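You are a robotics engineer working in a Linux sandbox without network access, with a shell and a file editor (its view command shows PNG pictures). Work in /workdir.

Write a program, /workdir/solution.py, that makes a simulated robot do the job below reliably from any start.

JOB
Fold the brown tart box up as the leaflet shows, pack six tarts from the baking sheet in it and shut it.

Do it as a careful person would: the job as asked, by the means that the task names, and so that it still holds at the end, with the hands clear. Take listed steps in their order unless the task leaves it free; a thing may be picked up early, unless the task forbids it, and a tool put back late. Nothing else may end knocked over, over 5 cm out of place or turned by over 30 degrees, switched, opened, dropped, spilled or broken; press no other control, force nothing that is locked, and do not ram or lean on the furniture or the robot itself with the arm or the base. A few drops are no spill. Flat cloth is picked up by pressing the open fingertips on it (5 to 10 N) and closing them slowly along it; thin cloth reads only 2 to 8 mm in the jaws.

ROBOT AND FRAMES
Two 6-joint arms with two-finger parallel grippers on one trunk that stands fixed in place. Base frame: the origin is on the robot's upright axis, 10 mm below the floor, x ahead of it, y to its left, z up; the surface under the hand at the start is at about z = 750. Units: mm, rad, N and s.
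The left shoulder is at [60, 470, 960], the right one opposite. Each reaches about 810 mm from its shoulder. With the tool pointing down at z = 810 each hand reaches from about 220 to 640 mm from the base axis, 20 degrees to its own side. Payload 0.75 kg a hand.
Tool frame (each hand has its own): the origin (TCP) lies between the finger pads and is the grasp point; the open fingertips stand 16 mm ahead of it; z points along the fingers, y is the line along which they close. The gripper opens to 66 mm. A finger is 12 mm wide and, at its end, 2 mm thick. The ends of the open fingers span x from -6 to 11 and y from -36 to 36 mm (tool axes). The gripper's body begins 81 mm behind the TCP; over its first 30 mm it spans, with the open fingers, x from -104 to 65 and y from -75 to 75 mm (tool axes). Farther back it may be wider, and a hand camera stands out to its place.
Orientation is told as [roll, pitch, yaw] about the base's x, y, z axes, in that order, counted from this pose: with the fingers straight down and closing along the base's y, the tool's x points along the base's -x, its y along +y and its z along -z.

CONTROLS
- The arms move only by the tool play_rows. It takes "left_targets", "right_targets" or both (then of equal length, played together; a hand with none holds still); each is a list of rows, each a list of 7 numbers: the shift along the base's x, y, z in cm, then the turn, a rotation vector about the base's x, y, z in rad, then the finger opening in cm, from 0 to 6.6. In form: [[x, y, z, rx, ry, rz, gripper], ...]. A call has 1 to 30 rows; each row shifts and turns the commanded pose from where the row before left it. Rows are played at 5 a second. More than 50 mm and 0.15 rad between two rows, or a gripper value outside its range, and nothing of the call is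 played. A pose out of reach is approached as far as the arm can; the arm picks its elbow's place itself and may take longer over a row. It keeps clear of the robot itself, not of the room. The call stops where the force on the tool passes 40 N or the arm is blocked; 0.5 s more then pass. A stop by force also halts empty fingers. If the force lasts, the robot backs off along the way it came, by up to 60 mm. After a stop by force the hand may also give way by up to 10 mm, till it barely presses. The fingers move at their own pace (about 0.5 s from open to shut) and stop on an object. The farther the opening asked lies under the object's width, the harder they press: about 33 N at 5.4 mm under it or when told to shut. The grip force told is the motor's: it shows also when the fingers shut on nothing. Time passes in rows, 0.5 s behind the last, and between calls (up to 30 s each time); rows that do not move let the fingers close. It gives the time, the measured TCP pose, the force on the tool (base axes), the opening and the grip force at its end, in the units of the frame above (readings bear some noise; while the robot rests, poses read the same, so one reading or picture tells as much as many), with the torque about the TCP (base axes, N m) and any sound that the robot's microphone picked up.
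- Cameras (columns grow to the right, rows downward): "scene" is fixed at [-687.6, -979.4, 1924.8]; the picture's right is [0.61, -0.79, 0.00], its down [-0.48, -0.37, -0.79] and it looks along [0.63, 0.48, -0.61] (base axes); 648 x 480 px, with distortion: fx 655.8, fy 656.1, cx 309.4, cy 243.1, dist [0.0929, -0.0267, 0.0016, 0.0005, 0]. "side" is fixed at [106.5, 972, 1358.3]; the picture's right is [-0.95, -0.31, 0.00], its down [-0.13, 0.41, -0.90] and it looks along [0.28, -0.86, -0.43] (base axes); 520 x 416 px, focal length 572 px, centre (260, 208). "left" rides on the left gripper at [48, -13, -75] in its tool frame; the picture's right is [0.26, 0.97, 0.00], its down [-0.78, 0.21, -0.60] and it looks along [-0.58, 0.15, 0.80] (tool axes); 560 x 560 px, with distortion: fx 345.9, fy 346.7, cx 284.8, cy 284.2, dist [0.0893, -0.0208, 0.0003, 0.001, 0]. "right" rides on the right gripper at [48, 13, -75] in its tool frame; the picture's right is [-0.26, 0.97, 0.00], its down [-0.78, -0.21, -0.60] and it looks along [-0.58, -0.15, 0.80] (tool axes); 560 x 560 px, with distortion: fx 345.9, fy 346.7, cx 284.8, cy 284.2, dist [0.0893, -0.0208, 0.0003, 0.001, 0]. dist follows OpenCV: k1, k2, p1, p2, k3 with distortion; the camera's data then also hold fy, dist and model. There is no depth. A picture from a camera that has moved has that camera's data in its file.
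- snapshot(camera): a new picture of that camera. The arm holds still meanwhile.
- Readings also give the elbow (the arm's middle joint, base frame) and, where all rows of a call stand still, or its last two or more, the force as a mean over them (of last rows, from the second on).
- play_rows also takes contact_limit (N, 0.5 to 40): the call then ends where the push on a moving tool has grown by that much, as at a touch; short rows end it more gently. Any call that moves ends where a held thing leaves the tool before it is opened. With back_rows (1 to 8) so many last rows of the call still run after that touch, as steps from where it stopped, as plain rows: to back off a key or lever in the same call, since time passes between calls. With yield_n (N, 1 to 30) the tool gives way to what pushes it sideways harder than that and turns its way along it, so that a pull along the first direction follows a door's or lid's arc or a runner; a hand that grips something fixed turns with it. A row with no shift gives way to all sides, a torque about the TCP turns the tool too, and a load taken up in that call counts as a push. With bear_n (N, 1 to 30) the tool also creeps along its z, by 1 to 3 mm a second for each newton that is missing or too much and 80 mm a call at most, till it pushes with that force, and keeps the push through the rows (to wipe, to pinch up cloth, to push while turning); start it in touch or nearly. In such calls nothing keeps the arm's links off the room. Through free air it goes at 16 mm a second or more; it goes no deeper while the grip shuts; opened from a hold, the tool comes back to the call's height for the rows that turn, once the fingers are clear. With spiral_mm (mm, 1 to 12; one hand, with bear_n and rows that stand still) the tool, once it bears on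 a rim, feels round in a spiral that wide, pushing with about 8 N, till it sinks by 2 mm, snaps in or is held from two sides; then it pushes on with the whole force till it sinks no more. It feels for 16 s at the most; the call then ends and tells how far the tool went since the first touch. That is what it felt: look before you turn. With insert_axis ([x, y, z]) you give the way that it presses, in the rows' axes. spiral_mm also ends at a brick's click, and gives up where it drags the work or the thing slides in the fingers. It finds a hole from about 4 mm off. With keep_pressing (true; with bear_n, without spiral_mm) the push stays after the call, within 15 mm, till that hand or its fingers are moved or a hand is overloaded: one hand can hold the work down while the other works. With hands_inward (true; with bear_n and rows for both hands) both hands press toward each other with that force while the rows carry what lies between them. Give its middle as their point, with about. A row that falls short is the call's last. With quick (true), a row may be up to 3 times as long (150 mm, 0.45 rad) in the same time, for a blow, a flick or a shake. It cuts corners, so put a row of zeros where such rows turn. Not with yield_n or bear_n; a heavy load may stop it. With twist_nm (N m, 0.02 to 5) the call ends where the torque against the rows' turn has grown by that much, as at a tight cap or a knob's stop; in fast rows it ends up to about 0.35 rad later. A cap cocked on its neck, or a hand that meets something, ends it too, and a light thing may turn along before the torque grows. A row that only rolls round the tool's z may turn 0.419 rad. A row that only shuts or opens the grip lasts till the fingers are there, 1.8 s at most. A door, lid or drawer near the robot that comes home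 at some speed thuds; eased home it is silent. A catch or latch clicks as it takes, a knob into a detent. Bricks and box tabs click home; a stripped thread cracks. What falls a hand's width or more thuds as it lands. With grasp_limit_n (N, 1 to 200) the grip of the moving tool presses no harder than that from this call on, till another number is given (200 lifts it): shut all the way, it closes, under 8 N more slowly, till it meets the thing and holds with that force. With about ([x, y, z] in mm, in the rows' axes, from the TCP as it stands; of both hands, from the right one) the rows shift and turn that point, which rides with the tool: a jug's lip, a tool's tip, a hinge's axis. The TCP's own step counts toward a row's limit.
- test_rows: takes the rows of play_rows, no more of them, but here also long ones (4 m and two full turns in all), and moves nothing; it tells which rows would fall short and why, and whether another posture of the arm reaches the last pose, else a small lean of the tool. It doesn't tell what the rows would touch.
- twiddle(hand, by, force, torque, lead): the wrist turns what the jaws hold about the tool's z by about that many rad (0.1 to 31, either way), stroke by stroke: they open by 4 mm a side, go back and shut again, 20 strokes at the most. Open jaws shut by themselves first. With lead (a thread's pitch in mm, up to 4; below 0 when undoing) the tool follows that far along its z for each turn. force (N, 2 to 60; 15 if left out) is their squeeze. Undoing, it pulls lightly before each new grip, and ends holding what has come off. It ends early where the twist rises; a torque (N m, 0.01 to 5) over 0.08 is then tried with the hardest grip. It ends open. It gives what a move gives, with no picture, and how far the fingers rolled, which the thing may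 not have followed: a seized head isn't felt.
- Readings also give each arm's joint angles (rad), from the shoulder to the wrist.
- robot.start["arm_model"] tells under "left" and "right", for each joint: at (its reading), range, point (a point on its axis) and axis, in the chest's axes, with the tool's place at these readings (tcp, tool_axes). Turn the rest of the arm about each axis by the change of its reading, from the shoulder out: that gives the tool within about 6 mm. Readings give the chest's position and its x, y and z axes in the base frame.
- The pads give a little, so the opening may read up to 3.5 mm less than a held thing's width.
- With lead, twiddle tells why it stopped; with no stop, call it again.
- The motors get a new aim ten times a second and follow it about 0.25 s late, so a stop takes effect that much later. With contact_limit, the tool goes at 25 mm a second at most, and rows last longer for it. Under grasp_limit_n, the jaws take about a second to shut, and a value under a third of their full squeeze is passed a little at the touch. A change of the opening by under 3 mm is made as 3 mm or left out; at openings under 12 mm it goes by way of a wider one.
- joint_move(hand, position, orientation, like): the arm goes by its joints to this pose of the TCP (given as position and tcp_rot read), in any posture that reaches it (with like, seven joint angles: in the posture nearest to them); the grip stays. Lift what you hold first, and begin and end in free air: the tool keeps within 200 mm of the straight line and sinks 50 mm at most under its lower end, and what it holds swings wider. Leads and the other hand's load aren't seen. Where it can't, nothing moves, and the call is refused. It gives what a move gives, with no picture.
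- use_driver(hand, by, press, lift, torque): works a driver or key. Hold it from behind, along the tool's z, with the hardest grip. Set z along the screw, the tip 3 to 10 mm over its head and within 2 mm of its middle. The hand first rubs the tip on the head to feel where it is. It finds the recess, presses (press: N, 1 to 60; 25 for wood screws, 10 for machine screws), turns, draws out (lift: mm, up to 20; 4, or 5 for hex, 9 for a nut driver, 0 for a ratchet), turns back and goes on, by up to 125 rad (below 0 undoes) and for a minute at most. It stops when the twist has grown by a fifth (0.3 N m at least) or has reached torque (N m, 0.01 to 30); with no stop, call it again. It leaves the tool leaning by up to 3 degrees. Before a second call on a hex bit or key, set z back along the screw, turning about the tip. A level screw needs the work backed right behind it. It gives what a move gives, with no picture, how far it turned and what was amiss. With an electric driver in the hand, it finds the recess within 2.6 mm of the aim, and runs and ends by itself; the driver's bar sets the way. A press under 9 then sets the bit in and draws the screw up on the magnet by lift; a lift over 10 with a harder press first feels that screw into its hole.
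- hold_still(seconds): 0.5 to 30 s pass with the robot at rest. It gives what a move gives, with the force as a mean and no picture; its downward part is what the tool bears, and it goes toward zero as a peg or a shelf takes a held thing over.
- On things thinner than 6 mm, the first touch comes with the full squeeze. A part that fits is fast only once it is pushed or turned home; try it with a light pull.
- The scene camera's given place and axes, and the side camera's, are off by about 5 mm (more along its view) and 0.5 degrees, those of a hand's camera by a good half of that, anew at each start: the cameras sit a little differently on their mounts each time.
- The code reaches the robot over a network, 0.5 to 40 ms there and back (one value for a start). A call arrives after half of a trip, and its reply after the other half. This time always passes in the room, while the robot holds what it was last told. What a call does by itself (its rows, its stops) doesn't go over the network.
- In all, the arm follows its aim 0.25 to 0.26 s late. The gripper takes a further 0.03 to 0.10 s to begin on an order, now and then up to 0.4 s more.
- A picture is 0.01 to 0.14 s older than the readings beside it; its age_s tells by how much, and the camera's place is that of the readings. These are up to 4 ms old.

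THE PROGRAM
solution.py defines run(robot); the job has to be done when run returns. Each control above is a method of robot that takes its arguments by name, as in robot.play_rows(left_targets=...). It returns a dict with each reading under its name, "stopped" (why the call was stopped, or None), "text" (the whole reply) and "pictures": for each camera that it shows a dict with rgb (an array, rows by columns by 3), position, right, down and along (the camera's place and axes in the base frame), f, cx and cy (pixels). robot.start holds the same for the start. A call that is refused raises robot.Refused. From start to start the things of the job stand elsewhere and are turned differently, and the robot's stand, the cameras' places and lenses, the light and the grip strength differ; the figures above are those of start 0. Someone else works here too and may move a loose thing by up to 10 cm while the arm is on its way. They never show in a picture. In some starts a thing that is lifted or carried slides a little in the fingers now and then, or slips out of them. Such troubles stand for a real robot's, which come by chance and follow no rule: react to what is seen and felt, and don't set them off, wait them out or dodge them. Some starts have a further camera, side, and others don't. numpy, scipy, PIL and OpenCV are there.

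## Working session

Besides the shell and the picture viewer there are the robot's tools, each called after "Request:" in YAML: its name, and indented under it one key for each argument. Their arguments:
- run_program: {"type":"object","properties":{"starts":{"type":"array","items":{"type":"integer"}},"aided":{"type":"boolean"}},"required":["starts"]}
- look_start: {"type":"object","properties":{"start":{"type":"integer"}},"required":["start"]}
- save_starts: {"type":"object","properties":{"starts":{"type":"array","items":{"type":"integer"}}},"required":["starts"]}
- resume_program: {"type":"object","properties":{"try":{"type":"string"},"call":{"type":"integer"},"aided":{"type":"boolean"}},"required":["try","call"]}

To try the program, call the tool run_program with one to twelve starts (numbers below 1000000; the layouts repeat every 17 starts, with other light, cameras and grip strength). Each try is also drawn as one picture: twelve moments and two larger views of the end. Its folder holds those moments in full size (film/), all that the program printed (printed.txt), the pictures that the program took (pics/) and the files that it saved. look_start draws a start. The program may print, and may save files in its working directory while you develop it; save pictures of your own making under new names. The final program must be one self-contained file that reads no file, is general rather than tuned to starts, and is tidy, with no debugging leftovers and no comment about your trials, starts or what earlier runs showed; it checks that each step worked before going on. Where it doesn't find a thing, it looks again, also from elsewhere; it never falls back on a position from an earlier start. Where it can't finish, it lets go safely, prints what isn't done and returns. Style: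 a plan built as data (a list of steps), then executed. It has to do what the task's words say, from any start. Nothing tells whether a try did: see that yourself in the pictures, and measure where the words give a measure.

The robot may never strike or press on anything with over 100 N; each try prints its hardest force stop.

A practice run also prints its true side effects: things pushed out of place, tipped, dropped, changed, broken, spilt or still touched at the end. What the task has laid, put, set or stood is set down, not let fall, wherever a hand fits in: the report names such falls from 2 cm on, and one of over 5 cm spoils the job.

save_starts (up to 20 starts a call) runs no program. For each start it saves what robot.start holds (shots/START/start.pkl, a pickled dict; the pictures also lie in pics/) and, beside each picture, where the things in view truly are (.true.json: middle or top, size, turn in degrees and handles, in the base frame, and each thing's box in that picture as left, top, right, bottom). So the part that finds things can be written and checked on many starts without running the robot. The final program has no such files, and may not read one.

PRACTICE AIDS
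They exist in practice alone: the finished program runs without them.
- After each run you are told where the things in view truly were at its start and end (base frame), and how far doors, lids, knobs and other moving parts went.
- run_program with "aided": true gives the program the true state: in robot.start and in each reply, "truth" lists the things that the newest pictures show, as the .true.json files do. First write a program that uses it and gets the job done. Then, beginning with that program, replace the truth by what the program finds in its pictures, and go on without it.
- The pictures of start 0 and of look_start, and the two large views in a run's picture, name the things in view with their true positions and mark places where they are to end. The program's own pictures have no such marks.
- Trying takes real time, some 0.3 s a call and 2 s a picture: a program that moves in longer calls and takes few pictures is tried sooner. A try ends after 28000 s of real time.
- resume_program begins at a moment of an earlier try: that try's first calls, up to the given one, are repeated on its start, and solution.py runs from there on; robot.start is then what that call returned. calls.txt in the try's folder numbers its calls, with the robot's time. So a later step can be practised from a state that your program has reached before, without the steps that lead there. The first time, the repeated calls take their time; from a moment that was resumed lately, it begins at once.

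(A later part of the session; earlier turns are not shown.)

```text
truly, at the start (base frame, mm): brown tart box middle [447.0, -167.0, 733.0], turned 175.0 degrees; tart middle [484.0, 215.0, 745.0], turned 15.0 degrees; brown tart box inside top [447.0, -169.0, 734.0], turned 175.0 degrees; tart middle [492.0, 292.0, 745.0], turned 89.0 degrees; tart middle [477.0, 138.0, 745.0], turned -59.0 degrees; tart middle [406.0, 300.0, 745.0], turned 52.0 degrees; tart middle [391.0, 146.0, 745.0], turned -96.0 degrees; tart middle [398.0, 223.0, 745.0], turned -22.0 degrees; brown tart box right front ear middle [326.0, -48.0, 733.0], turned to -0.0 degrees (shut 90.0, open 0.0); brown tart box right side middle [316.0, -155.0, 733.0], turned to 0.0 degrees (shut 90.0, open 0.0); brown tart box front wall middle [457.0, -61.0, 733.0], turned to -0.0 degrees (shut 90.0, open 0.0); brown tart box wall top middle [460.0, -32.0, 733.0], turned to -0.0 degrees (shut 90.0, open 0.0); brown tart box inner wall middle [463.0, -4.0, 733.0], turned to -0.0 degrees (shut 90.0, open 0.0); baking sheet middle [441.0, 219.0, 736.0], turned -6.0 degrees; brown tart box right back ear middle [306.0, -261.0, 733.0], turned to 0.0 degrees (shut 90.0, open 0.0); brown tart box back wall middle [437.0, -274.0, 733.0], turned to -0.0 degrees (shut 90.0, open 0.0)
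truly, at the end (base frame, mm): brown tart box middle [362.0, -15.0, 733.0], turned 178.0 degrees; tart middle [422.0, -52.0, 745.0], turned -95.0 degrees; brown tart box inside top [362.0, -17.0, 734.0], turned 178.0 degrees; tart middle [301.0, -48.0, 745.0], turned 10.0 degrees; tart middle [365.0, -51.0, 745.0], turned -11.0 degrees; tart middle [423.0, 10.0, 745.0], turned 16.0 degrees; tart middle [303.0, 15.0, 745.0], turned 54.0 degrees; tart middle [361.0, 11.0, 745.0], turned -58.0 degrees; brown tart box left back ear middle [437.0, -96.0, 759.0], turned to 89.6 degrees (shut 90.0, open 0.0); brown tart box back wall middle [359.0, -98.0, 759.0], turned to 87.5 degrees (shut 90.0, open 0.0); baking sheet middle [441.0, 219.0, 736.0], turned -6.0 degrees; brown tart box left lid wing middle [463.0, -23.0, 764.0], turned to 90.5 degrees (shut 90.0, open 0.0); tart box leaflet middle [796.0, -169.0, 864.0], turned -69.0 degrees; brown tart box left side middle [469.0, -19.0, 759.0], turned to 89.2 degrees (shut 90.0, open 0.0); brown tart box lid middle [362.0, -22.0, 784.0], turned to 92.4 degrees (shut 90.0, open 0.0); brown tart box right back ear middle [281.0, -91.0, 758.0], turned to 89.5 degrees (shut 90.0, open 0.0)
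truly, parts that move: brown tart box right front ear turns from 90 (shut) to 0 (open) degrees: -0 at the start, -24.8 to 147.1 on the way, 89.6 at the end; brown tart box right side turns from 90 (shut) to 0 (open) degrees: 0 at the start, 0 to 145.2 on the way, 90.3 at the end; brown tart box front wall turns from 90 (shut) to 0 (open) degrees: -0 at the start, -0.2 to 90.6 on the way, 89.5 at the end; brown tart box wall top turns from 90 (shut) to 0 (open) degrees: -0 at the start, -0.7 to 81.7 on the way, 81.1 at the end; brown tart box inner wall turns from 90 (shut) to 0 (open) degrees: -0 at the start, -0 to 131.4 on the way, 98 at the end; brown tart box right back ear turns from 90 (shut) to 0 (open) degrees: 0 at the start, -24.7 to 159 on the way, 89.5 at the end; brown tart box back wall turns from 90 (shut) to 0 (open) degrees: -0 at the start, -0.6 to 90.4 on the way, 87.5 at the end; brown tart box right lid wing turns from 90 (shut) to 0 (open) degrees: 0 at the start, 0 to 164.6 on the way, 95.6 at the end
The box is folded up, holds six tarts and is shut.

start 167: the program ran to its end; ended at 2742 s after 1682 calls; force stops 1, the hardest at 51 N; side effects: none; picture: runs/096_start167/film.png
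truly, at the start (base frame, mm): brown tart box middle [276.0, -85.0, 744.0], turned 166.0 degrees; tart middle [488.0, 234.0, 758.0], turned -17.0 degrees; brown tart box inside top [276.0, -87.0, 746.0], turned 166.0 degrees; tart middle [372.0, 255.0, 758.0], turned 20.0 degrees; tart middle [423.0, 186.0, 758.0], turned -54.0 degrees; tart middle [322.0, 324.0, 758.0], turned 94.0 degrees; tart middle [438.0, 303.0, 758.0], turned 57.0 degrees; tart middle [387.0, 372.0, 758.0], turned 131.0 degrees; brown tart box front wall middle [302.0, 19.0, 744.0], turned to -0.0 degrees (shut 90.0, open 0.0); brown tart box wall top middle [309.0, 47.0, 744.0], turned to -0.0 degrees (shut 90.0, open 0.0); brown tart box inner wall middle [316.0, 74.0, 744.0], turned to -0.0 degrees (shut 90.0, open 0.0); brown tart box right front ear middle [174.0, 51.0, 744.0], turned to -0.0 degrees (shut 90.0, open 0.0); brown tart box left front ear middle [431.0, -13.0, 744.0], turned to -0.0 degrees (shut 90.0, open 0.0); brown tart box right side middle [148.0, -53.0, 744.0], turned to -0.0 degrees (shut 90.0, open 0.0); brown tart box left side middle [405.0, -117.0, 744.0], turned to 0.0 degrees (shut 90.0, open 0.0); baking sheet middle [405.0, 279.0, 748.0], turned 36.0 degrees
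truly, at the end (base frame, mm): brown tart box middle [351.0, -28.0, 744.0], turned -179.0 degrees; tart middle [411.0, -64.0, 757.0], turned 30.0 degrees; brown tart box inside top [351.0, -30.0, 746.0], turned -179.0 degrees; tart middle [293.0, -61.0, 757.0], turned 51.0 degrees; tart middle [352.0, -62.0, 757.0], turned 68.0 degrees; tart middle [408.0, -1.0, 757.0], turned -16.0 degrees; tart middle [289.0, -4.0, 757.0], turned 98.0 degrees; tart middle [351.0, 1.0, 757.0], turned -44.0 degrees; baking sheet middle [405.0, 279.0, 748.0], turned 36.0 degrees; brown tart box left back ear middle [430.0, -105.0, 770.0], turned to 89.5 degrees (shut 90.0, open 0.0); tart box leaflet middle [691.0, -110.0, 875.0], turned -90.0 degrees; brown tart box back wall middle [352.0, -111.0, 770.0], turned to 87.7 degrees (shut 90.0, open 0.0); brown tart box left lid wing middle [452.0, -31.0, 772.0], turned to 91.3 degrees (shut 90.0, open 0.0); brown tart box left side middle [457.0, -26.0, 770.0], turned to 89.7 degrees (shut 90.0, open 0.0); brown tart box lid middle [351.0, -35.0, 792.0], turned to 94.8 degrees (shut 90.0, open 0.0); brown tart box wall top middle [349.0, 50.0, 796.0], turned to 79.4 degrees (shut 90.0, open 0.0)
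truly, parts that move: brown tart box front wall turns from 90 (shut) to 0 (open) degrees: -0 at the start, -0.8 to 90.6 on the way, 89.5 at the end; brown tart box wall top turns from 90 (shut) to 0 (open) degrees: -0 at the start, -2.3 to 80.9 on the way, 79.4 at the end; brown tart box inner wall turns from 90 (shut) to 0 (open) degrees: -0 at the start, -0 to 145.5 on the way, 99.6 at the end; brown tart box right front ear turns from 90 (shut) to 0 (open) degrees: -0 at the start, -39.8 to 149.2 on the way, 89.6 at the end; brown tart box left front ear turns from 90 (shut) to 0 (open) degrees: -0 at the start, -46.1 to 134.8 on the way, 89.6 at the end; brown tart box right side turns from 90 (shut) to 0 (open) degrees: -0 at the start, -0 to 149.6 on the way, 90 at the end; brown tart box left side turns from 90 (shut) to 0 (open) degrees: 0 at the start, 0 to 151.2 on the way, 89.7 at the end; brown tart box back wall turns from 90 (shut) to 0 (open) degrees: -0 at the start, -0.1 to 90.5 on the way, 87.7 at the end
The box is folded up, holds six tarts and is shut.

start 168: the program ran to its end; ended at 2590 s after 1582 calls; force stops 2, the hardest at 47 N; side effects: none; picture: runs/096_start168/film.png
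truly, at the start (base frame, mm): brown tart box middle [346.0, -71.0, 735.0], turned 162.0 degrees; tart middle [367.0, 355.0, 749.0], turned 88.0 degrees; brown tart box inside top [346.0, -73.0, 737.0], turned 162.0 degrees; tart middle [274.0, 240.0, 749.0], turned -124.0 degrees; tart middle [426.0, 307.0, 749.0], turned 51.0 degrees; tart middle [333.0, 192.0, 749.0], turned -161.0 degrees; tart middle [320.0, 298.0, 749.0], turned 162.0 degrees; tart middle [380.0, 250.0, 749.0], turned 125.0 degrees; brown tart box right front ear middle [254.0, 72.0, 735.0], turned to -0.0 degrees (shut 90.0, open 0.0); brown tart box front wall middle [379.0, 31.0, 735.0], turned to -0.0 degrees (shut 90.0, open 0.0); brown tart box right side middle [220.0, -30.0, 735.0], turned to 0.0 degrees (shut 90.0, open 0.0); brown tart box wall top middle [388.0, 59.0, 735.0], turned to -0.0 degrees (shut 90.0, open 0.0); brown tart box inner wall middle [397.0, 86.0, 735.0], turned to -0.0 degrees (shut 90.0, open 0.0); brown tart box right back ear middle [188.0, -132.0, 735.0], turned to 0.0 degrees (shut 90.0, open 0.0); brown tart box back wall middle [313.0, -173.0, 735.0], turned to -0.0 degrees (shut 90.0, open 0.0); brown tart box left front ear middle [505.0, -9.0, 735.0], turned to -0.0 degrees (shut 90.0, open 0.0)
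truly, at the end (base frame, mm): brown tart box middle [357.0, -32.0, 735.0], turned 179.0 degrees; tart middle [417.0, -71.0, 748.0], turned -169.0 degrees; brown tart box inside top [357.0, -34.0, 737.0], turned 179.0 degrees; tart middle [297.0, -65.0, 748.0], turned 154.0 degrees; tart middle [358.0, -68.0, 748.0], turned 107.0 degrees; tart middle [418.0, -9.0, 748.0], turned 113.0 degrees; tart middle [298.0, -5.0, 748.0], turned 50.0 degrees; tart middle [360.0, -9.0, 748.0], turned -153.0 degrees; baking sheet middle [349.0, 276.0, 739.0], turned 140.0 degrees; brown tart box left back ear middle [433.0, -112.0, 761.0], turned to 89.8 degrees (shut 90.0, open 0.0); brown tart box back wall middle [355.0, -115.0, 761.0], turned to 87.6 degrees (shut 90.0, open 0.0); tart box leaflet middle [691.0, -65.0, 867.0], turned -66.0 degrees; brown tart box left lid wing middle [458.0, -38.0, 764.0], turned to 90.4 degrees (shut 90.0, open 0.0); brown tart box left side middle [463.0, -34.0, 761.0], turned to 89.5 degrees (shut 90.0, open 0.0); brown tart box lid middle [356.0, -39.0, 784.0], turned to 94.1 degrees (shut 90.0, open 0.0); brown tart box right back ear middle [277.0, -109.0, 761.0], turned to 89.5 degrees (shut 90.0, open 0.0)
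truly, parts that move: brown tart box right front ear turns from 90 (shut) to 0 (open) degrees: -0 at the start, -35.8 to 150.5 on the way, 89.6 at the end; brown tart box front wall turns from 90 (shut) to 0 (open) degrees: -0 at the start, -0.5 to 90.6 on the way, 89.6 at the end; brown tart box right side turns from 90 (shut) to 0 (open) degrees: 0 at the start, 0 to 148.7 on the way, 90 at the end; brown tart box wall top turns from 90 (shut) to 0 (open) degrees: -0 at the start, -0.6 to 79.6 on the way, 77.9 at the end; brown tart box inner wall turns from 90 (shut) to 0 (open) degrees: -0 at the start, -0 to 148.6 on the way, 101.6 at the end; brown tart box right back ear turns from 90 (shut) to 0 (open) degrees: 0 at the start, -35.8 to 160.1 on the way, 89.5 at the end; brown tart box back wall turns from 90 (shut) to 0 (open) degrees: -0 at the start, -0.1 to 90.5 on the way, 87.6 at the end; brown tart box left front ear turns from 90 (shut) to 0 (open) degrees: -0 at the start, -38.9 to 136.9 on the way, 89.6 at the end
The box is folded up, holds six tarts and is shut.

start 169: the program ran to its end; ended at 2489 s after 1472 calls; force stops 5, the hardest at 53 N; side effects: none; picture: runs/096_start169/film.png
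truly, at the start (base frame, mm): brown tart box middle [420.0, -265.0, 742.0], turned -170.0 degrees; tart middle [476.0, 145.0, 756.0], turned -79.0 degrees; brown tart box inside top [420.0, -267.0, 744.0], turned -170.0 degrees; tart middle [440.0, 41.0, 756.0], turned -116.0 degrees; tart middle [405.0, 109.0, 756.0], turned -153.0 degrees; tart middle [511.0, 77.0, 756.0], turned -42.0 degrees; tart middle [582.0, 113.0, 756.0], turned 32.0 degrees; tart middle [547.0, 182.0, 756.0], turned -5.0 degrees; brown tart box front wall middle [402.0, -159.0, 742.0], turned to -0.0 degrees (shut 90.0, open 0.0); baking sheet middle [493.0, 111.0, 746.0], turned -63.0 degrees; brown tart box wall top middle [397.0, -131.0, 742.0], turned to -0.0 degrees (shut 90.0, open 0.0); brown tart box inner wall middle [392.0, -103.0, 742.0], turned to -0.0 degrees (shut 90.0, open 0.0); brown tart box right front ear middle [271.0, -181.0, 742.0], turned to -0.0 degrees (shut 90.0, open 0.0); brown tart box right side middle [289.0, -287.0, 742.0], turned to 0.0 degrees (shut 90.0, open 0.0); brown tart box left front ear middle [532.0, -137.0, 742.0], turned to -0.0 degrees (shut 90.0, open 0.0); brown tart box left side middle [550.0, -243.0, 742.0], turned to 0.0 degrees (shut 90.0, open 0.0)
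truly, at the end (base frame, mm): brown tart box middle [327.0, -87.0, 742.0], turned -175.0 degrees; tart middle [391.0, -123.0, 755.0], turned -130.0 degrees; brown tart box inside top [327.0, -89.0, 744.0], turned -175.0 degrees; tart middle [268.0, -131.0, 755.0], turned -106.0 degrees; tart middle [332.0, -124.0, 755.0], turned -51.0 degrees; tart middle [381.0, -55.0, 755.0], turned -8.0 degrees; tart middle [265.0, -70.0, 755.0], turned -44.0 degrees; tart middle [326.0, -61.0, 755.0], turned 122.0 degrees; brown tart box left back ear middle [411.0, -159.0, 768.0], turned to 89.5 degrees (shut 90.0, open 0.0); brown tart box back wall middle [334.0, -170.0, 768.0], turned to 87.6 degrees (shut 90.0, open 0.0); tart box leaflet middle [787.0, -275.0, 874.0], turned -75.0 degrees; brown tart box left lid wing middle [429.0, -83.0, 771.0], turned to 88.5 degrees (shut 90.0, open 0.0); brown tart box right back ear middle [256.0, -173.0, 768.0], turned to 89.5 degrees (shut 90.0, open 0.0); brown tart box left side middle [433.0, -78.0, 768.0], turned to 89.7 degrees (shut 90.0, open 0.0); brown tart box lid middle [327.0, -94.0, 791.0], turned to 94.2 degrees (shut 90.0, open 0.0); brown tart box right lid wing middle [225.0, -101.0, 771.0], turned to 89.6 degrees (shut 90.0, open 0.0)
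truly, parts that move: brown tart box front wall turns from 90 (shut) to 0 (open) degrees: -0 at the start, -0.2 to 90.6 on the way, 89.5 at the end; brown tart box wall top turns from 90 (shut) to 0 (open) degrees: -0 at the start, -0.4 to 80.6 on the way, 80 at the end; brown tart box inner wall turns from 90 (shut) to 0 (open) degrees: -0 at the start, -0 to 150.4 on the way, 99.1 at the end; brown tart box right front ear turns from 90 (shut) to 0 (open) degrees: -0 at the start, -32.6 to 147.3 on the way, 89.6 at the end; brown tart box right side turns from 90 (shut) to 0 (open) degrees: 0 at the start, 0 to 148 on the way, 90.1 at the end; brown tart box left front ear turns from 90 (shut) to 0 (open) degrees: -0 at the start, -16.9 to 140.1 on the way, 89.6 at the end; brown tart box left side turns from 90 (shut) to 0 (open) degrees: 0 at the start, 0 to 142.2 on the way, 89.7 at the end; brown tart box back wall turns from 90 (shut) to 0 (open) degrees: -0 at the start, -0.4 to 90.6 on the way, 87.6 at the end
The box is folded up, holds six tarts and is shut.

start 172: the program ran to its end; ended at 2973 s after 1761 calls; force stops 2, the hardest at 47 N; side effects: none; picture: runs/096_start172/film.png
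truly, at the start (base frame, mm): brown tart box middle [328.0, -305.0, 740.0], turned 156.0 degrees; tart middle [569.0, 31.0, 754.0], turned -89.0 degrees; brown tart box inside top [328.0, -306.0, 741.0], turned 156.0 degrees; tart middle [503.0, -11.0, 754.0], turned -52.0 degrees; tart middle [421.0, 117.0, 754.0], turned 160.0 degrees; tart middle [528.0, 95.0, 754.0], turned -163.0 degrees; tart middle [462.0, 53.0, 754.0], turned -126.0 degrees; tart middle [487.0, 159.0, 754.0], turned 123.0 degrees; brown tart box front wall middle [371.0, -206.0, 740.0], turned to -0.0 degrees (shut 90.0, open 0.0); brown tart box wall top middle [383.0, -180.0, 740.0], turned to -0.0 degrees (shut 90.0, open 0.0); brown tart box inner wall middle [394.0, -154.0, 740.0], turned to -0.0 degrees (shut 90.0, open 0.0); brown tart box right front ear middle [250.0, -153.0, 740.0], turned to -0.0 degrees (shut 90.0, open 0.0); brown tart box left front ear middle [492.0, -259.0, 740.0], turned to -0.0 degrees (shut 90.0, open 0.0); brown tart box right side middle [207.0, -252.0, 740.0], turned to 0.0 degrees (shut 90.0, open 0.0); brown tart box left side middle [449.0, -357.0, 740.0], turned to 0.0 degrees (shut 90.0, open 0.0); baking sheet middle [495.0, 74.0, 744.0], turned -147.0 degrees
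truly, at the end (base frame, mm): brown tart box middle [319.0, -65.0, 740.0], turned -179.0 degrees; tart middle [381.0, -101.0, 752.0], turned 132.0 degrees; brown tart box inside top [319.0, -67.0, 741.0], turned -179.0 degrees; tart middle [258.0, -102.0, 752.0], turned 154.0 degrees; tart middle [322.0, -100.0, 752.0], turned -154.0 degrees; tart middle [376.0, -42.0, 752.0], turned -129.0 degrees; tart middle [260.0, -43.0, 752.0], turned -102.0 degrees; tart middle [318.0, -39.0, 752.0], turned 170.0 degrees; tart box leaflet middle [644.0, -345.0, 871.0], turned -92.0 degrees; brown tart box left back ear middle [397.0, -143.0, 765.0], turned to 89.5 degrees (shut 90.0, open 0.0); brown tart box back wall middle [320.0, -148.0, 765.0], turned to 87.7 degrees (shut 90.0, open 0.0); brown tart box left lid wing middle [421.0, -69.0, 768.0], turned to 91.1 degrees (shut 90.0, open 0.0); brown tart box left side middle [425.0, -64.0, 765.0], turned to 91.5 degrees (shut 90.0, open 0.0); brown tart box lid middle [319.0, -72.0, 788.0], turned to 94.7 degrees (shut 90.0, open 0.0); brown tart box right side middle [213.0, -67.0, 765.0], turned to 91.0 degrees (shut 90.0, open 0.0); brown tart box left front ear middle [395.0, 14.0, 765.0], turned to 89.6 degrees (shut 90.0, open 0.0)
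truly, parts that move: brown tart box front wall turns from 90 (shut) to 0 (open) degrees: -0 at the start, -0.1 to 90.6 on the way, 89.5 at the end; brown tart box wall top turns from 90 (shut) to 0 (open) degrees: -0 at the start, -0.4 to 80.4 on the way, 80.1 at the end; brown tart box inner wall turns from 90 (shut) to 0 (open) degrees: -0 at the start, -0 to 136.5 on the way, 99 at the end; brown tart box right front ear turns from 90 (shut) to 0 (open) degrees: -0 at the start, -47.6 to 149.5 on the way, 89.6 at the end; brown tart box left front ear turns from 90 (shut) to 0 (open) degrees: -0 at the start, -60.6 to 129.1 on the way, 89.6 at the end; brown tart box right side turns from 90 (shut) to 0 (open) degrees: 0 at the start, 0 to 151.6 on the way, 91 at the end; brown tart box left side turns from 90 (shut) to 0 (open) degrees: 0 at the start, 0 to 155.4 on the way, 91.5 at the end; brown tart box back wall turns from 90 (shut) to 0 (open) degrees: -0 at the start, -0.7 to 90.6 on the way, 87.7 at the end
The box is folded up, holds six tarts and is shut.

start 174: the program ran to its end; ended at 2751 s after 1678 calls; force stops 1, the hardest at 40 N; side effects: none; picture: runs/096_start174/film.png
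truly, at the start (base frame, mm): brown tart box middle [330.0, -244.0, 735.0], turned 155.0 degrees; tart middle [431.0, 163.0, 749.0], turned 138.0 degrees; brown tart box inside top [330.0, -245.0, 737.0], turned 155.0 degrees; tart middle [353.0, 201.0, 749.0], turned 175.0 degrees; tart middle [398.0, 93.0, 749.0], turned -148.0 degrees; tart middle [319.0, 131.0, 749.0], turned -111.0 degrees; tart middle [465.0, 233.0, 749.0], turned 64.0 degrees; tart middle [386.0, 271.0, 749.0], turned 101.0 degrees; brown tart box front wall middle [375.0, -146.0, 735.0], turned to -0.0 degrees (shut 90.0, open 0.0); brown tart box wall top middle [387.0, -120.0, 735.0], turned to -0.0 degrees (shut 90.0, open 0.0); brown tart box inner wall middle [399.0, -94.0, 735.0], turned to -0.0 degrees (shut 90.0, open 0.0); brown tart box left front ear middle [495.0, -201.0, 735.0], turned to -0.0 degrees (shut 90.0, open 0.0); brown tart box right front ear middle [255.0, -91.0, 735.0], turned to -0.0 degrees (shut 90.0, open 0.0); brown tart box left side middle [451.0, -298.0, 735.0], turned to 0.0 degrees (shut 90.0, open 0.0); brown tart box right side middle [210.0, -189.0, 735.0], turned to 0.0 degrees (shut 90.0, open 0.0); baking sheet middle [392.0, 182.0, 739.0], turned 154.0 degrees
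truly, at the end (base frame, mm): brown tart box middle [324.0, -53.0, 735.0], turned 177.0 degrees; tart middle [387.0, -97.0, 748.0], turned -131.0 degrees; brown tart box inside top [324.0, -54.0, 737.0], turned 177.0 degrees; tart middle [261.0, -83.0, 748.0], turned 22.0 degrees; tart middle [322.0, -86.0, 748.0], turned -164.0 degrees; tart middle [385.0, -29.0, 748.0], turned 65.0 degrees; tart middle [264.0, -23.0, 748.0], turned 138.0 degrees; tart middle [324.0, -26.0, 748.0], turned -148.0 degrees; tart box leaflet middle [622.0, -281.0, 866.0], turned -91.0 degrees; brown tart box left back ear middle [398.0, -135.0, 761.0], turned to 89.5 degrees (shut 90.0, open 0.0); brown tart box back wall middle [319.0, -135.0, 761.0], turned to 87.7 degrees (shut 90.0, open 0.0); brown tart box left lid wing middle [426.0, -63.0, 764.0], turned to 87.9 degrees (shut 90.0, open 0.0); baking sheet middle [392.0, 182.0, 739.0], turned 154.0 degrees; brown tart box left side middle [430.0, -59.0, 761.0], turned to 89.5 degrees (shut 90.0, open 0.0); brown tart box lid middle [323.0, -60.0, 784.0], turned to 94.0 degrees (shut 90.0, open 0.0); brown tart box right back ear middle [242.0, -127.0, 760.0], turned to 89.5 degrees (shut 90.0, open 0.0)
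truly, parts that move: brown tart box front wall turns from 90 (shut) to 0 (open) degrees: -0 at the start, -0.1 to 91.1 on the way, 89.6 at the end; brown tart box wall top turns from 90 (shut) to 0 (open) degrees: -0 at the start, -0.6 to 80 on the way, 79.3 at the end; brown tart box inner wall turns from 90 (shut) to 0 (open) degrees: -0 at the start, -0 to 150.7 on the way, 99.8 at the end; brown tart box left front ear turns from 90 (shut) to 0 (open) degrees: -0 at the start, -3.1 to 135.6 on the way, 89.6 at the end; brown tart box right front ear turns from 90 (shut) to 0 (open) degrees: -0 at the start, -52 to 144.2 on the way, 89.6 at the end; brown tart box left side turns from 90 (shut) to 0 (open) degrees: 0 at the start, 0 to 136 on the way, 89.5 at the end; brown tart box right side turns from 90 (shut) to 0 (open) degrees: 0 at the start, 0 to 152.8 on the way, 90.9 at the end; brown tart box right back ear turns from 90 (shut) to 0 (open) degrees: 0 at the start, -51.9 to 159.2 on the way, 89.5 at the end
The box is folded up, holds six tarts and is shut.
```

```bash
cd /workdir; cp solution.py dev/final_096.py; cp -r src dev/src_096; cat dev/ends.py; python3 dev/ends.py 096 "{160:(330,-63,742),161:(358,-127,742),162:(336,-99,744),163:(356,-27,747),164:(327,-53,746),165:(349,-48,746),166:(362,-15,733),167:(351,-28,744),168:(357,-32,735),169:(327,-87,742),172:(319,-65,740),174:(324,-53,735)}"; ls runs/096_start160 runs/096_start160/film
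```

```text
import sys,glob,json,cv2,numpy as np
run=sys.argv[1]; centres=eval(sys.argv[2]); tiles=[]
for s,(x,y,z) in centres.items():
    fs=sorted(glob.glob(f'/workdir/runs/{run}_start{s}/pics/*_right.png'),key=lambda f:int(f.split('/')[-1].split('_')[0]))[-2:]
    for f in fs:
        c=json.load(open(f[:-3]+'json')); im=cv2.imread(f); d=np.array([x,y,z+35.])-c['position']
        a=d@c['along']; u,v=c['cx']+c['f']*(d@c['right'])/a,c['cy']+c['f']*(d@c['down'])/a; r=c['f']*160/a
        k=300/(2*r); t=cv2.warpAffine(im,np.array([[k,0,150-k*u],[0,k,150-k*v]]),(300,300),flags=cv2.INTER_AREA)
        cv2.putText(t,str(s),(3,16),0,.55,(255,255,255),2); tiles.append(t)
while len(tiles)%6: tiles.append(tiles[0]*0)
cv2.imwrite('/tmp/ends.png',np.vstack([np.hstack(tiles[i:i+6]) for i in range(0,len(tiles),6)]))
runs/096_start160:
calls.txt
film
film.png
pics
printed.txt
solution.py

runs/096_start160/film:
00_0s.png
01_53s.png
02_152s.png
03_251s.png
04_400s.png
05_619s.png
06_950s.png
07_1170s.png
08_1443s.png
09_1774s.png
10_2426s.png
11_2761s.png
```

View /tmp/ends.png

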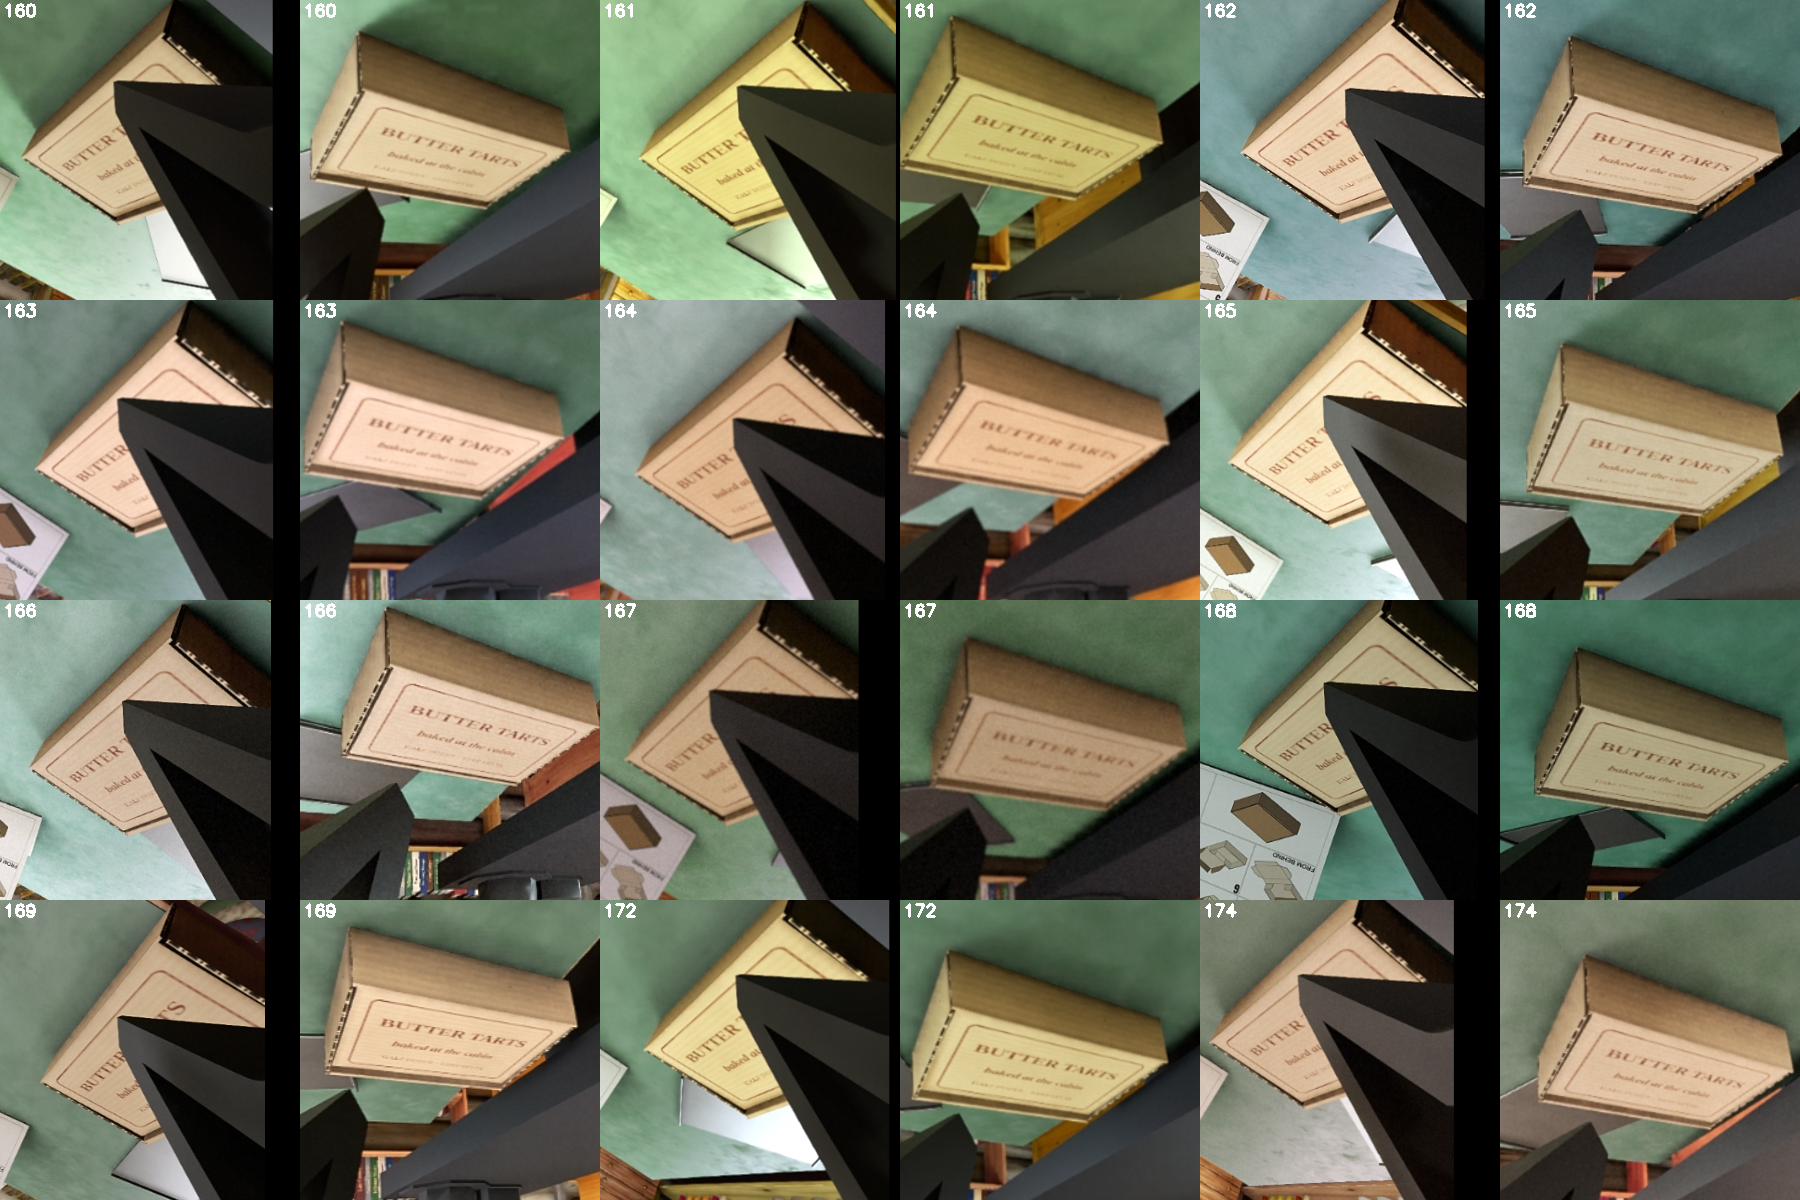

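```bash
cd /workdir; cmp solution.py runs/096_start160/solution.py && echo same; for s in 700000 700009 700010 700011 700012 700013 700014 700015 700016 170 176 178; do ls -d runs/*_start$s 2>/dev/null; echo -n "$((s%17)) "; done
```

```text
same
8 0 1 2 3 4 5 6 7 0 6 8 
```

Request:
run_program:
  starts: [700000,700009,700010,700011,700012,700013,700014,700015,700016,170,176,178]

```text
start 700000: the program ran to its end; ended at 2860 s after 1789 calls; force stops 0; side effects: none; picture: runs/097_start700000/film.png
truly, at the start (base frame, mm): brown tart box middle [441.0, -288.0, 742.0], turned -169.0 degrees; tart middle [383.0, 32.0, 755.0], turned 153.0 degrees; brown tart box inside top [441.0, -290.0, 743.0], turned -169.0 degrees; tart middle [462.0, 38.0, 755.0], turned 79.0 degrees; tart middle [535.0, 129.0, 755.0], turned 42.0 degrees; tart middle [376.0, 115.0, 755.0], turned -170.0 degrees; tart middle [542.0, 45.0, 755.0], turned 5.0 degrees; tart middle [455.0, 122.0, 755.0], turned 116.0 degrees; brown tart box front wall middle [420.0, -183.0, 742.0], turned to -0.0 degrees (shut 90.0, open 0.0); brown tart box wall top middle [415.0, -154.0, 742.0], turned to -0.0 degrees (shut 90.0, open 0.0); brown tart box inner wall middle [409.0, -127.0, 742.0], turned to -0.0 degrees (shut 90.0, open 0.0); brown tart box right front ear middle [290.0, -208.0, 742.0], turned to -0.0 degrees (shut 90.0, open 0.0); brown tart box right side middle [311.0, -313.0, 742.0], turned to 0.0 degrees (shut 90.0, open 0.0); baking sheet middle [459.0, 80.0, 746.0], turned 95.0 degrees; brown tart box left front ear middle [550.0, -157.0, 742.0], turned to -0.0 degrees (shut 90.0, open 0.0); brown tart box left side middle [570.0, -263.0, 742.0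], turned to 0.0 degrees (shut 90.0, open 0.0)
truly, at the end (base frame, mm): brown tart box middle [353.0, -116.0, 742.0], turned 176.0 degrees; tart middle [413.0, -160.0, 754.0], turned 170.0 degrees; brown tart box inside top [353.0, -118.0, 743.0], turned 176.0 degrees; tart middle [288.0, -152.0, 754.0], turned 43.0 degrees; tart middle [354.0, -154.0, 754.0], turned 59.0 degrees; tart middle [411.0, -95.0, 754.0], turned 166.0 degrees; tart middle [295.0, -93.0, 754.0], turned -53.0 degrees; tart middle [353.0, -94.0, 754.0], turned 87.0 degrees; brown tart box left back ear middle [426.0, -199.0, 768.0], turned to 89.5 degrees (shut 90.0, open 0.0); tart box leaflet middle [758.0, -392.0, 873.0], turned -89.0 degrees; brown tart box back wall middle [348.0, -198.0, 768.0], turned to 88.0 degrees (shut 90.0, open 0.0); brown tart box left lid wing middle [455.0, -127.0, 770.0], turned to 88.9 degrees (shut 90.0, open 0.0); brown tart box left side middle [460.0, -123.0, 768.0], turned to 89.6 degrees (shut 90.0, open 0.0); brown tart box lid middle [353.0, -123.0, 790.0], turned to 94.4 degrees (shut 90.0, open 0.0); brown tart box right back ear middle [270.0, -189.0, 768.0], turned to 90.3 degrees (shut 90.0, open 0.0); brown tart box left front ear middle [436.0, -43.0, 768.0], turned to 89.6 degrees (shut 90.0, open 0.0)
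truly, parts that move: brown tart box front wall turns from 90 (shut) to 0 (open) degrees: -0 at the start, -0.1 to 90.6 on the way, 89.5 at the end; brown tart box wall top turns from 90 (shut) to 0 (open) degrees: -0 at the start, -0.4 to 81.2 on the way, 79.8 at the end; brown tart box inner wall turns from 90 (shut) to 0 (open) degrees: -0 at the start, -0 to 149.1 on the way, 99.3 at the end; brown tart box right front ear turns from 90 (shut) to 0 (open) degrees: -0 at the start, -62.6 to 147.7 on the way, 89.6 at the end; brown tart box right side turns from 90 (shut) to 0 (open) degrees: 0 at the start, 0 to 156.1 on the way, 89.6 at the end; brown tart box left front ear turns from 90 (shut) to 0 (open) degrees: -0 at the start, -8.6 to 140.7 on the way, 89.6 at the end; brown tart box left side turns from 90 (shut) to 0 (open) degrees: 0 at the start, 0 to 138.7 on the way, 89.6 at the end; brown tart box back wall turns from 90 (shut) to 0 (open) degrees: -0 at the start, -0.5 to 90.1 on the way, 88 at the end
The box is folded up, holds six tarts and is shut.

start 700009: the program ran to its end; ended at 2635 s after 1511 calls; force stops 0; side effects: butter tart broken; picture: runs/097_start700009/film.png
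truly, at the start (base frame, mm): brown tart box middle [293.0, -237.0, 751.0], turned 176.0 degrees; tart middle [535.0, 5.0, 764.0], turned -140.0 degrees; brown tart box inside top [293.0, -238.0, 753.0], turned 176.0 degrees; tart middle [558.0, 76.0, 764.0], turned 146.0 degrees; tart middle [460.0, 29.0, 764.0], turned -103.0 degrees; tart middle [506.0, 173.0, 764.0], turned 109.0 degrees; tart middle [483.0, 101.0, 764.0], turned -177.0 degrees; tart middle [581.0, 148.0, 764.0], turned 72.0 degrees; brown tart box front wall middle [301.0, -130.0, 751.0], turned to -0.0 degrees (shut 90.0, open 0.0); brown tart box wall top middle [303.0, -101.0, 751.0], turned to -0.0 degrees (shut 90.0, open 0.0); brown tart box inner wall middle [305.0, -72.0, 751.0], turned to -0.0 degrees (shut 90.0, open 0.0); brown tart box right side middle [161.0, -227.0, 751.0], turned to -0.0 degrees (shut 90.0, open 0.0); brown tart box left front ear middle [433.0, -139.0, 751.0], turned to -0.0 degrees (shut 90.0, open 0.0); brown tart box left side middle [425.0, -246.0, 751.0], turned to 0.0 degrees (shut 90.0, open 0.0); brown tart box back wall middle [285.0, -344.0, 751.0], turned to -0.0 degrees (shut 90.0, open 0.0); brown tart box right back ear middle [154.0, -333.0, 751.0], turned to 0.0 degrees (shut 90.0, open 0.0)
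truly, at the end (base frame, mm): brown tart box middle [313.0, -116.0, 751.0], turned 180.0 degrees; tart middle [376.0, -155.0, 763.0], turned -98.0 degrees; brown tart box inside top [313.0, -118.0, 753.0], turned 180.0 degrees; tart middle [250.0, -150.0, 763.0], turned 42.0 degrees; tart middle [319.0, -151.0, 763.0], turned -164.0 degrees; tart middle [377.0, -93.0, 763.0], turned 57.0 degrees; tart middle [253.0, -92.0, 763.0], turned 69.0 degrees; tart middle [319.0, -93.0, 763.0], turned -156.0 degrees; brown tart box left back ear middle [391.0, -196.0, 777.0], turned to 89.5 degrees (shut 90.0, open 0.0); tart box leaflet middle [722.0, -306.0, 883.0], turned -101.0 degrees; brown tart box back wall middle [313.0, -199.0, 777.0], turned to 87.6 degrees (shut 90.0, open 0.0); brown tart box left lid wing middle [415.0, -121.0, 782.0], turned to 90.3 degrees (shut 90.0, open 0.0); brown tart box left side middle [420.0, -117.0, 777.0], turned to 89.5 degrees (shut 90.0, open 0.0); brown tart box lid middle [313.0, -124.0, 802.0], turned to 92.7 degrees (shut 90.0, open 0.0); brown tart box right lid wing middle [214.0, -120.0, 783.0], turned to 98.6 degrees (shut 90.0, open 0.0); brown tart box left front ear middle [392.0, -39.0, 777.0], turned to 89.6 degrees (shut 90.0, open 0.0)
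truly, parts that move: brown tart box front wall turns from 90 (shut) to 0 (open) degrees: -0 at the start, -0.1 to 90.6 on the way, 89.5 at the end; brown tart box wall top turns from 90 (shut) to 0 (open) degrees: -0 at the start, -0.4 to 81.1 on the way, 80.6 at the end; brown tart box inner wall turns from 90 (shut) to 0 (open) degrees: -0 at the start, -0 to 148.3 on the way, 98.5 at the end; brown tart box right side turns from 90 (shut) to 0 (open) degrees: -0 at the start, -0 to 142.9 on the way, 89.3 at the end; brown tart box left front ear turns from 90 (shut) to 0 (open) degrees: -0 at the start, -19.8 to 134.5 on the way, 89.6 at the end; brown tart box left side turns from 90 (shut) to 0 (open) degrees: 0 at the start, 0 to 143.4 on the way, 89.5 at the end; brown tart box back wall turns from 90 (shut) to 0 (open) degrees: -0 at the start, -0.2 to 89.4 on the way, 87.6 at the end; brown tart box right back ear turns from 90 (shut) to 0 (open) degrees: 0 at the start, -6.5 to 171.5 on the way, 89.8 at the end
The box is folded up, holds six tarts and is shut.

start 700010: the program ran to its end; ended at 2531 s after 1578 calls; force stops 0; side effects: none; picture: runs/097_start700010/film.png
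truly, at the start (base frame, mm): brown tart box middle [304.0, -207.0, 732.0], turned 179.0 degrees; tart middle [448.0, 218.0, 745.0], turned 49.0 degrees; brown tart box inside top [304.0, -208.0, 734.0], turned 179.0 degrees; tart middle [373.0, 202.0, 745.0], turned 123.0 degrees; tart middle [314.0, 110.0, 745.0], turned 160.0 degrees; tart middle [464.0, 141.0, 745.0], turned 12.0 degrees; tart middle [298.0, 186.0, 745.0], turned -163.0 degrees; tart middle [389.0, 126.0, 745.0], turned 86.0 degrees; baking sheet middle [381.0, 164.0, 736.0], turned 102.0 degrees; brown tart box front wall middle [306.0, -99.0, 732.0], turned to -0.0 degrees (shut 90.0, open 0.0); brown tart box wall top middle [307.0, -70.0, 732.0], turned to -0.0 degrees (shut 90.0, open 0.0); brown tart box inner wall middle [308.0, -42.0, 732.0], turned to -0.0 degrees (shut 90.0, open 0.0); brown tart box left front ear middle [438.0, -102.0, 732.0], turned to -0.0 degrees (shut 90.0, open 0.0); brown tart box left side middle [436.0, -209.0, 732.0], turned to 0.0 degrees (shut 90.0, open 0.0); brown tart box right front ear middle [174.0, -96.0, 732.0], turned to -0.0 degrees (shut 90.0, open 0.0); brown tart box right side middle [172.0, -204.0, 732.0], turned to 0.0 degrees (shut 90.0, open 0.0)
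truly, at the end (base frame, mm): brown tart box middle [357.0, -44.0, 732.0], turned -174.0 degrees; tart middle [419.0, -75.0, 744.0], turned 140.0 degrees; brown tart box inside top [357.0, -46.0, 734.0], turned -174.0 degrees; tart middle [300.0, -88.0, 744.0], turned 53.0 degrees; tart middle [363.0, -81.0, 744.0], turned 70.0 degrees; tart middle [411.0, -12.0, 744.0], turned -163.0 degrees; tart middle [295.0, -25.0, 744.0], turned 96.0 degrees; tart middle [357.0, -17.0, 744.0], turned -68.0 degrees; tart box leaflet middle [671.0, -212.0, 863.0], turned -87.0 degrees; brown tart box left back ear middle [443.0, -113.0, 758.0], turned to 89.8 degrees (shut 90.0, open 0.0); brown tart box back wall middle [366.0, -126.0, 758.0], turned to 87.6 degrees (shut 90.0, open 0.0); baking sheet middle [381.0, 164.0, 736.0], turned 102.0 degrees; brown tart box right back ear middle [288.0, -130.0, 757.0], turned to 89.5 degrees (shut 90.0, open 0.0); brown tart box left lid wing middle [459.0, -37.0, 761.0], turned to 89.4 degrees (shut 90.0, open 0.0); brown tart box left side middle [463.0, -32.0, 758.0], turned to 89.6 degrees (shut 90.0, open 0.0); brown tart box lid middle [358.0, -51.0, 781.0], turned to 94.2 degrees (shut 90.0, open 0.0)
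truly, parts that move: brown tart box front wall turns from 90 (shut) to 0 (open) degrees: -0 at the start, -0.1 to 90.6 on the way, 89.5 at the end; brown tart box wall top turns from 90 (shut) to 0 (open) degrees: -0 at the start, -0.6 to 81.4 on the way, 81.3 at the end; brown tart box inner wall turns from 90 (shut) to 0 (open) degrees: -0 at the start, -0 to 139.2 on the way, 97.8 at the end; brown tart box left front ear turns from 90 (shut) to 0 (open) degrees: -0 at the start, -27.9 to 139.9 on the way, 89.6 at the end; brown tart box left side turns from 90 (shut) to 0 (open) degrees: 0 at the start, 0 to 146.9 on the way, 89.6 at the end; brown tart box right front ear turns from 90 (shut) to 0 (open) degrees: -0 at the start, -24.6 to 146.9 on the way, 89.6 at the end; brown tart box right side turns from 90 (shut) to 0 (open) degrees: 0 at the start, 0 to 145.1 on the way, 90.9 at the end; brown tart box back wall turns from 90 (shut) to 0 (open) degrees: -0 at the start, -0.3 to 90.5 on the way, 87.6 at the end
The box is folded up, holds six tarts and is shut.

start 700011: the program ran to its end; ended at 2468 s after 1501 calls; force stops 3, the hardest at 43 N; side effects: none; picture: runs/097_start700011/film.png
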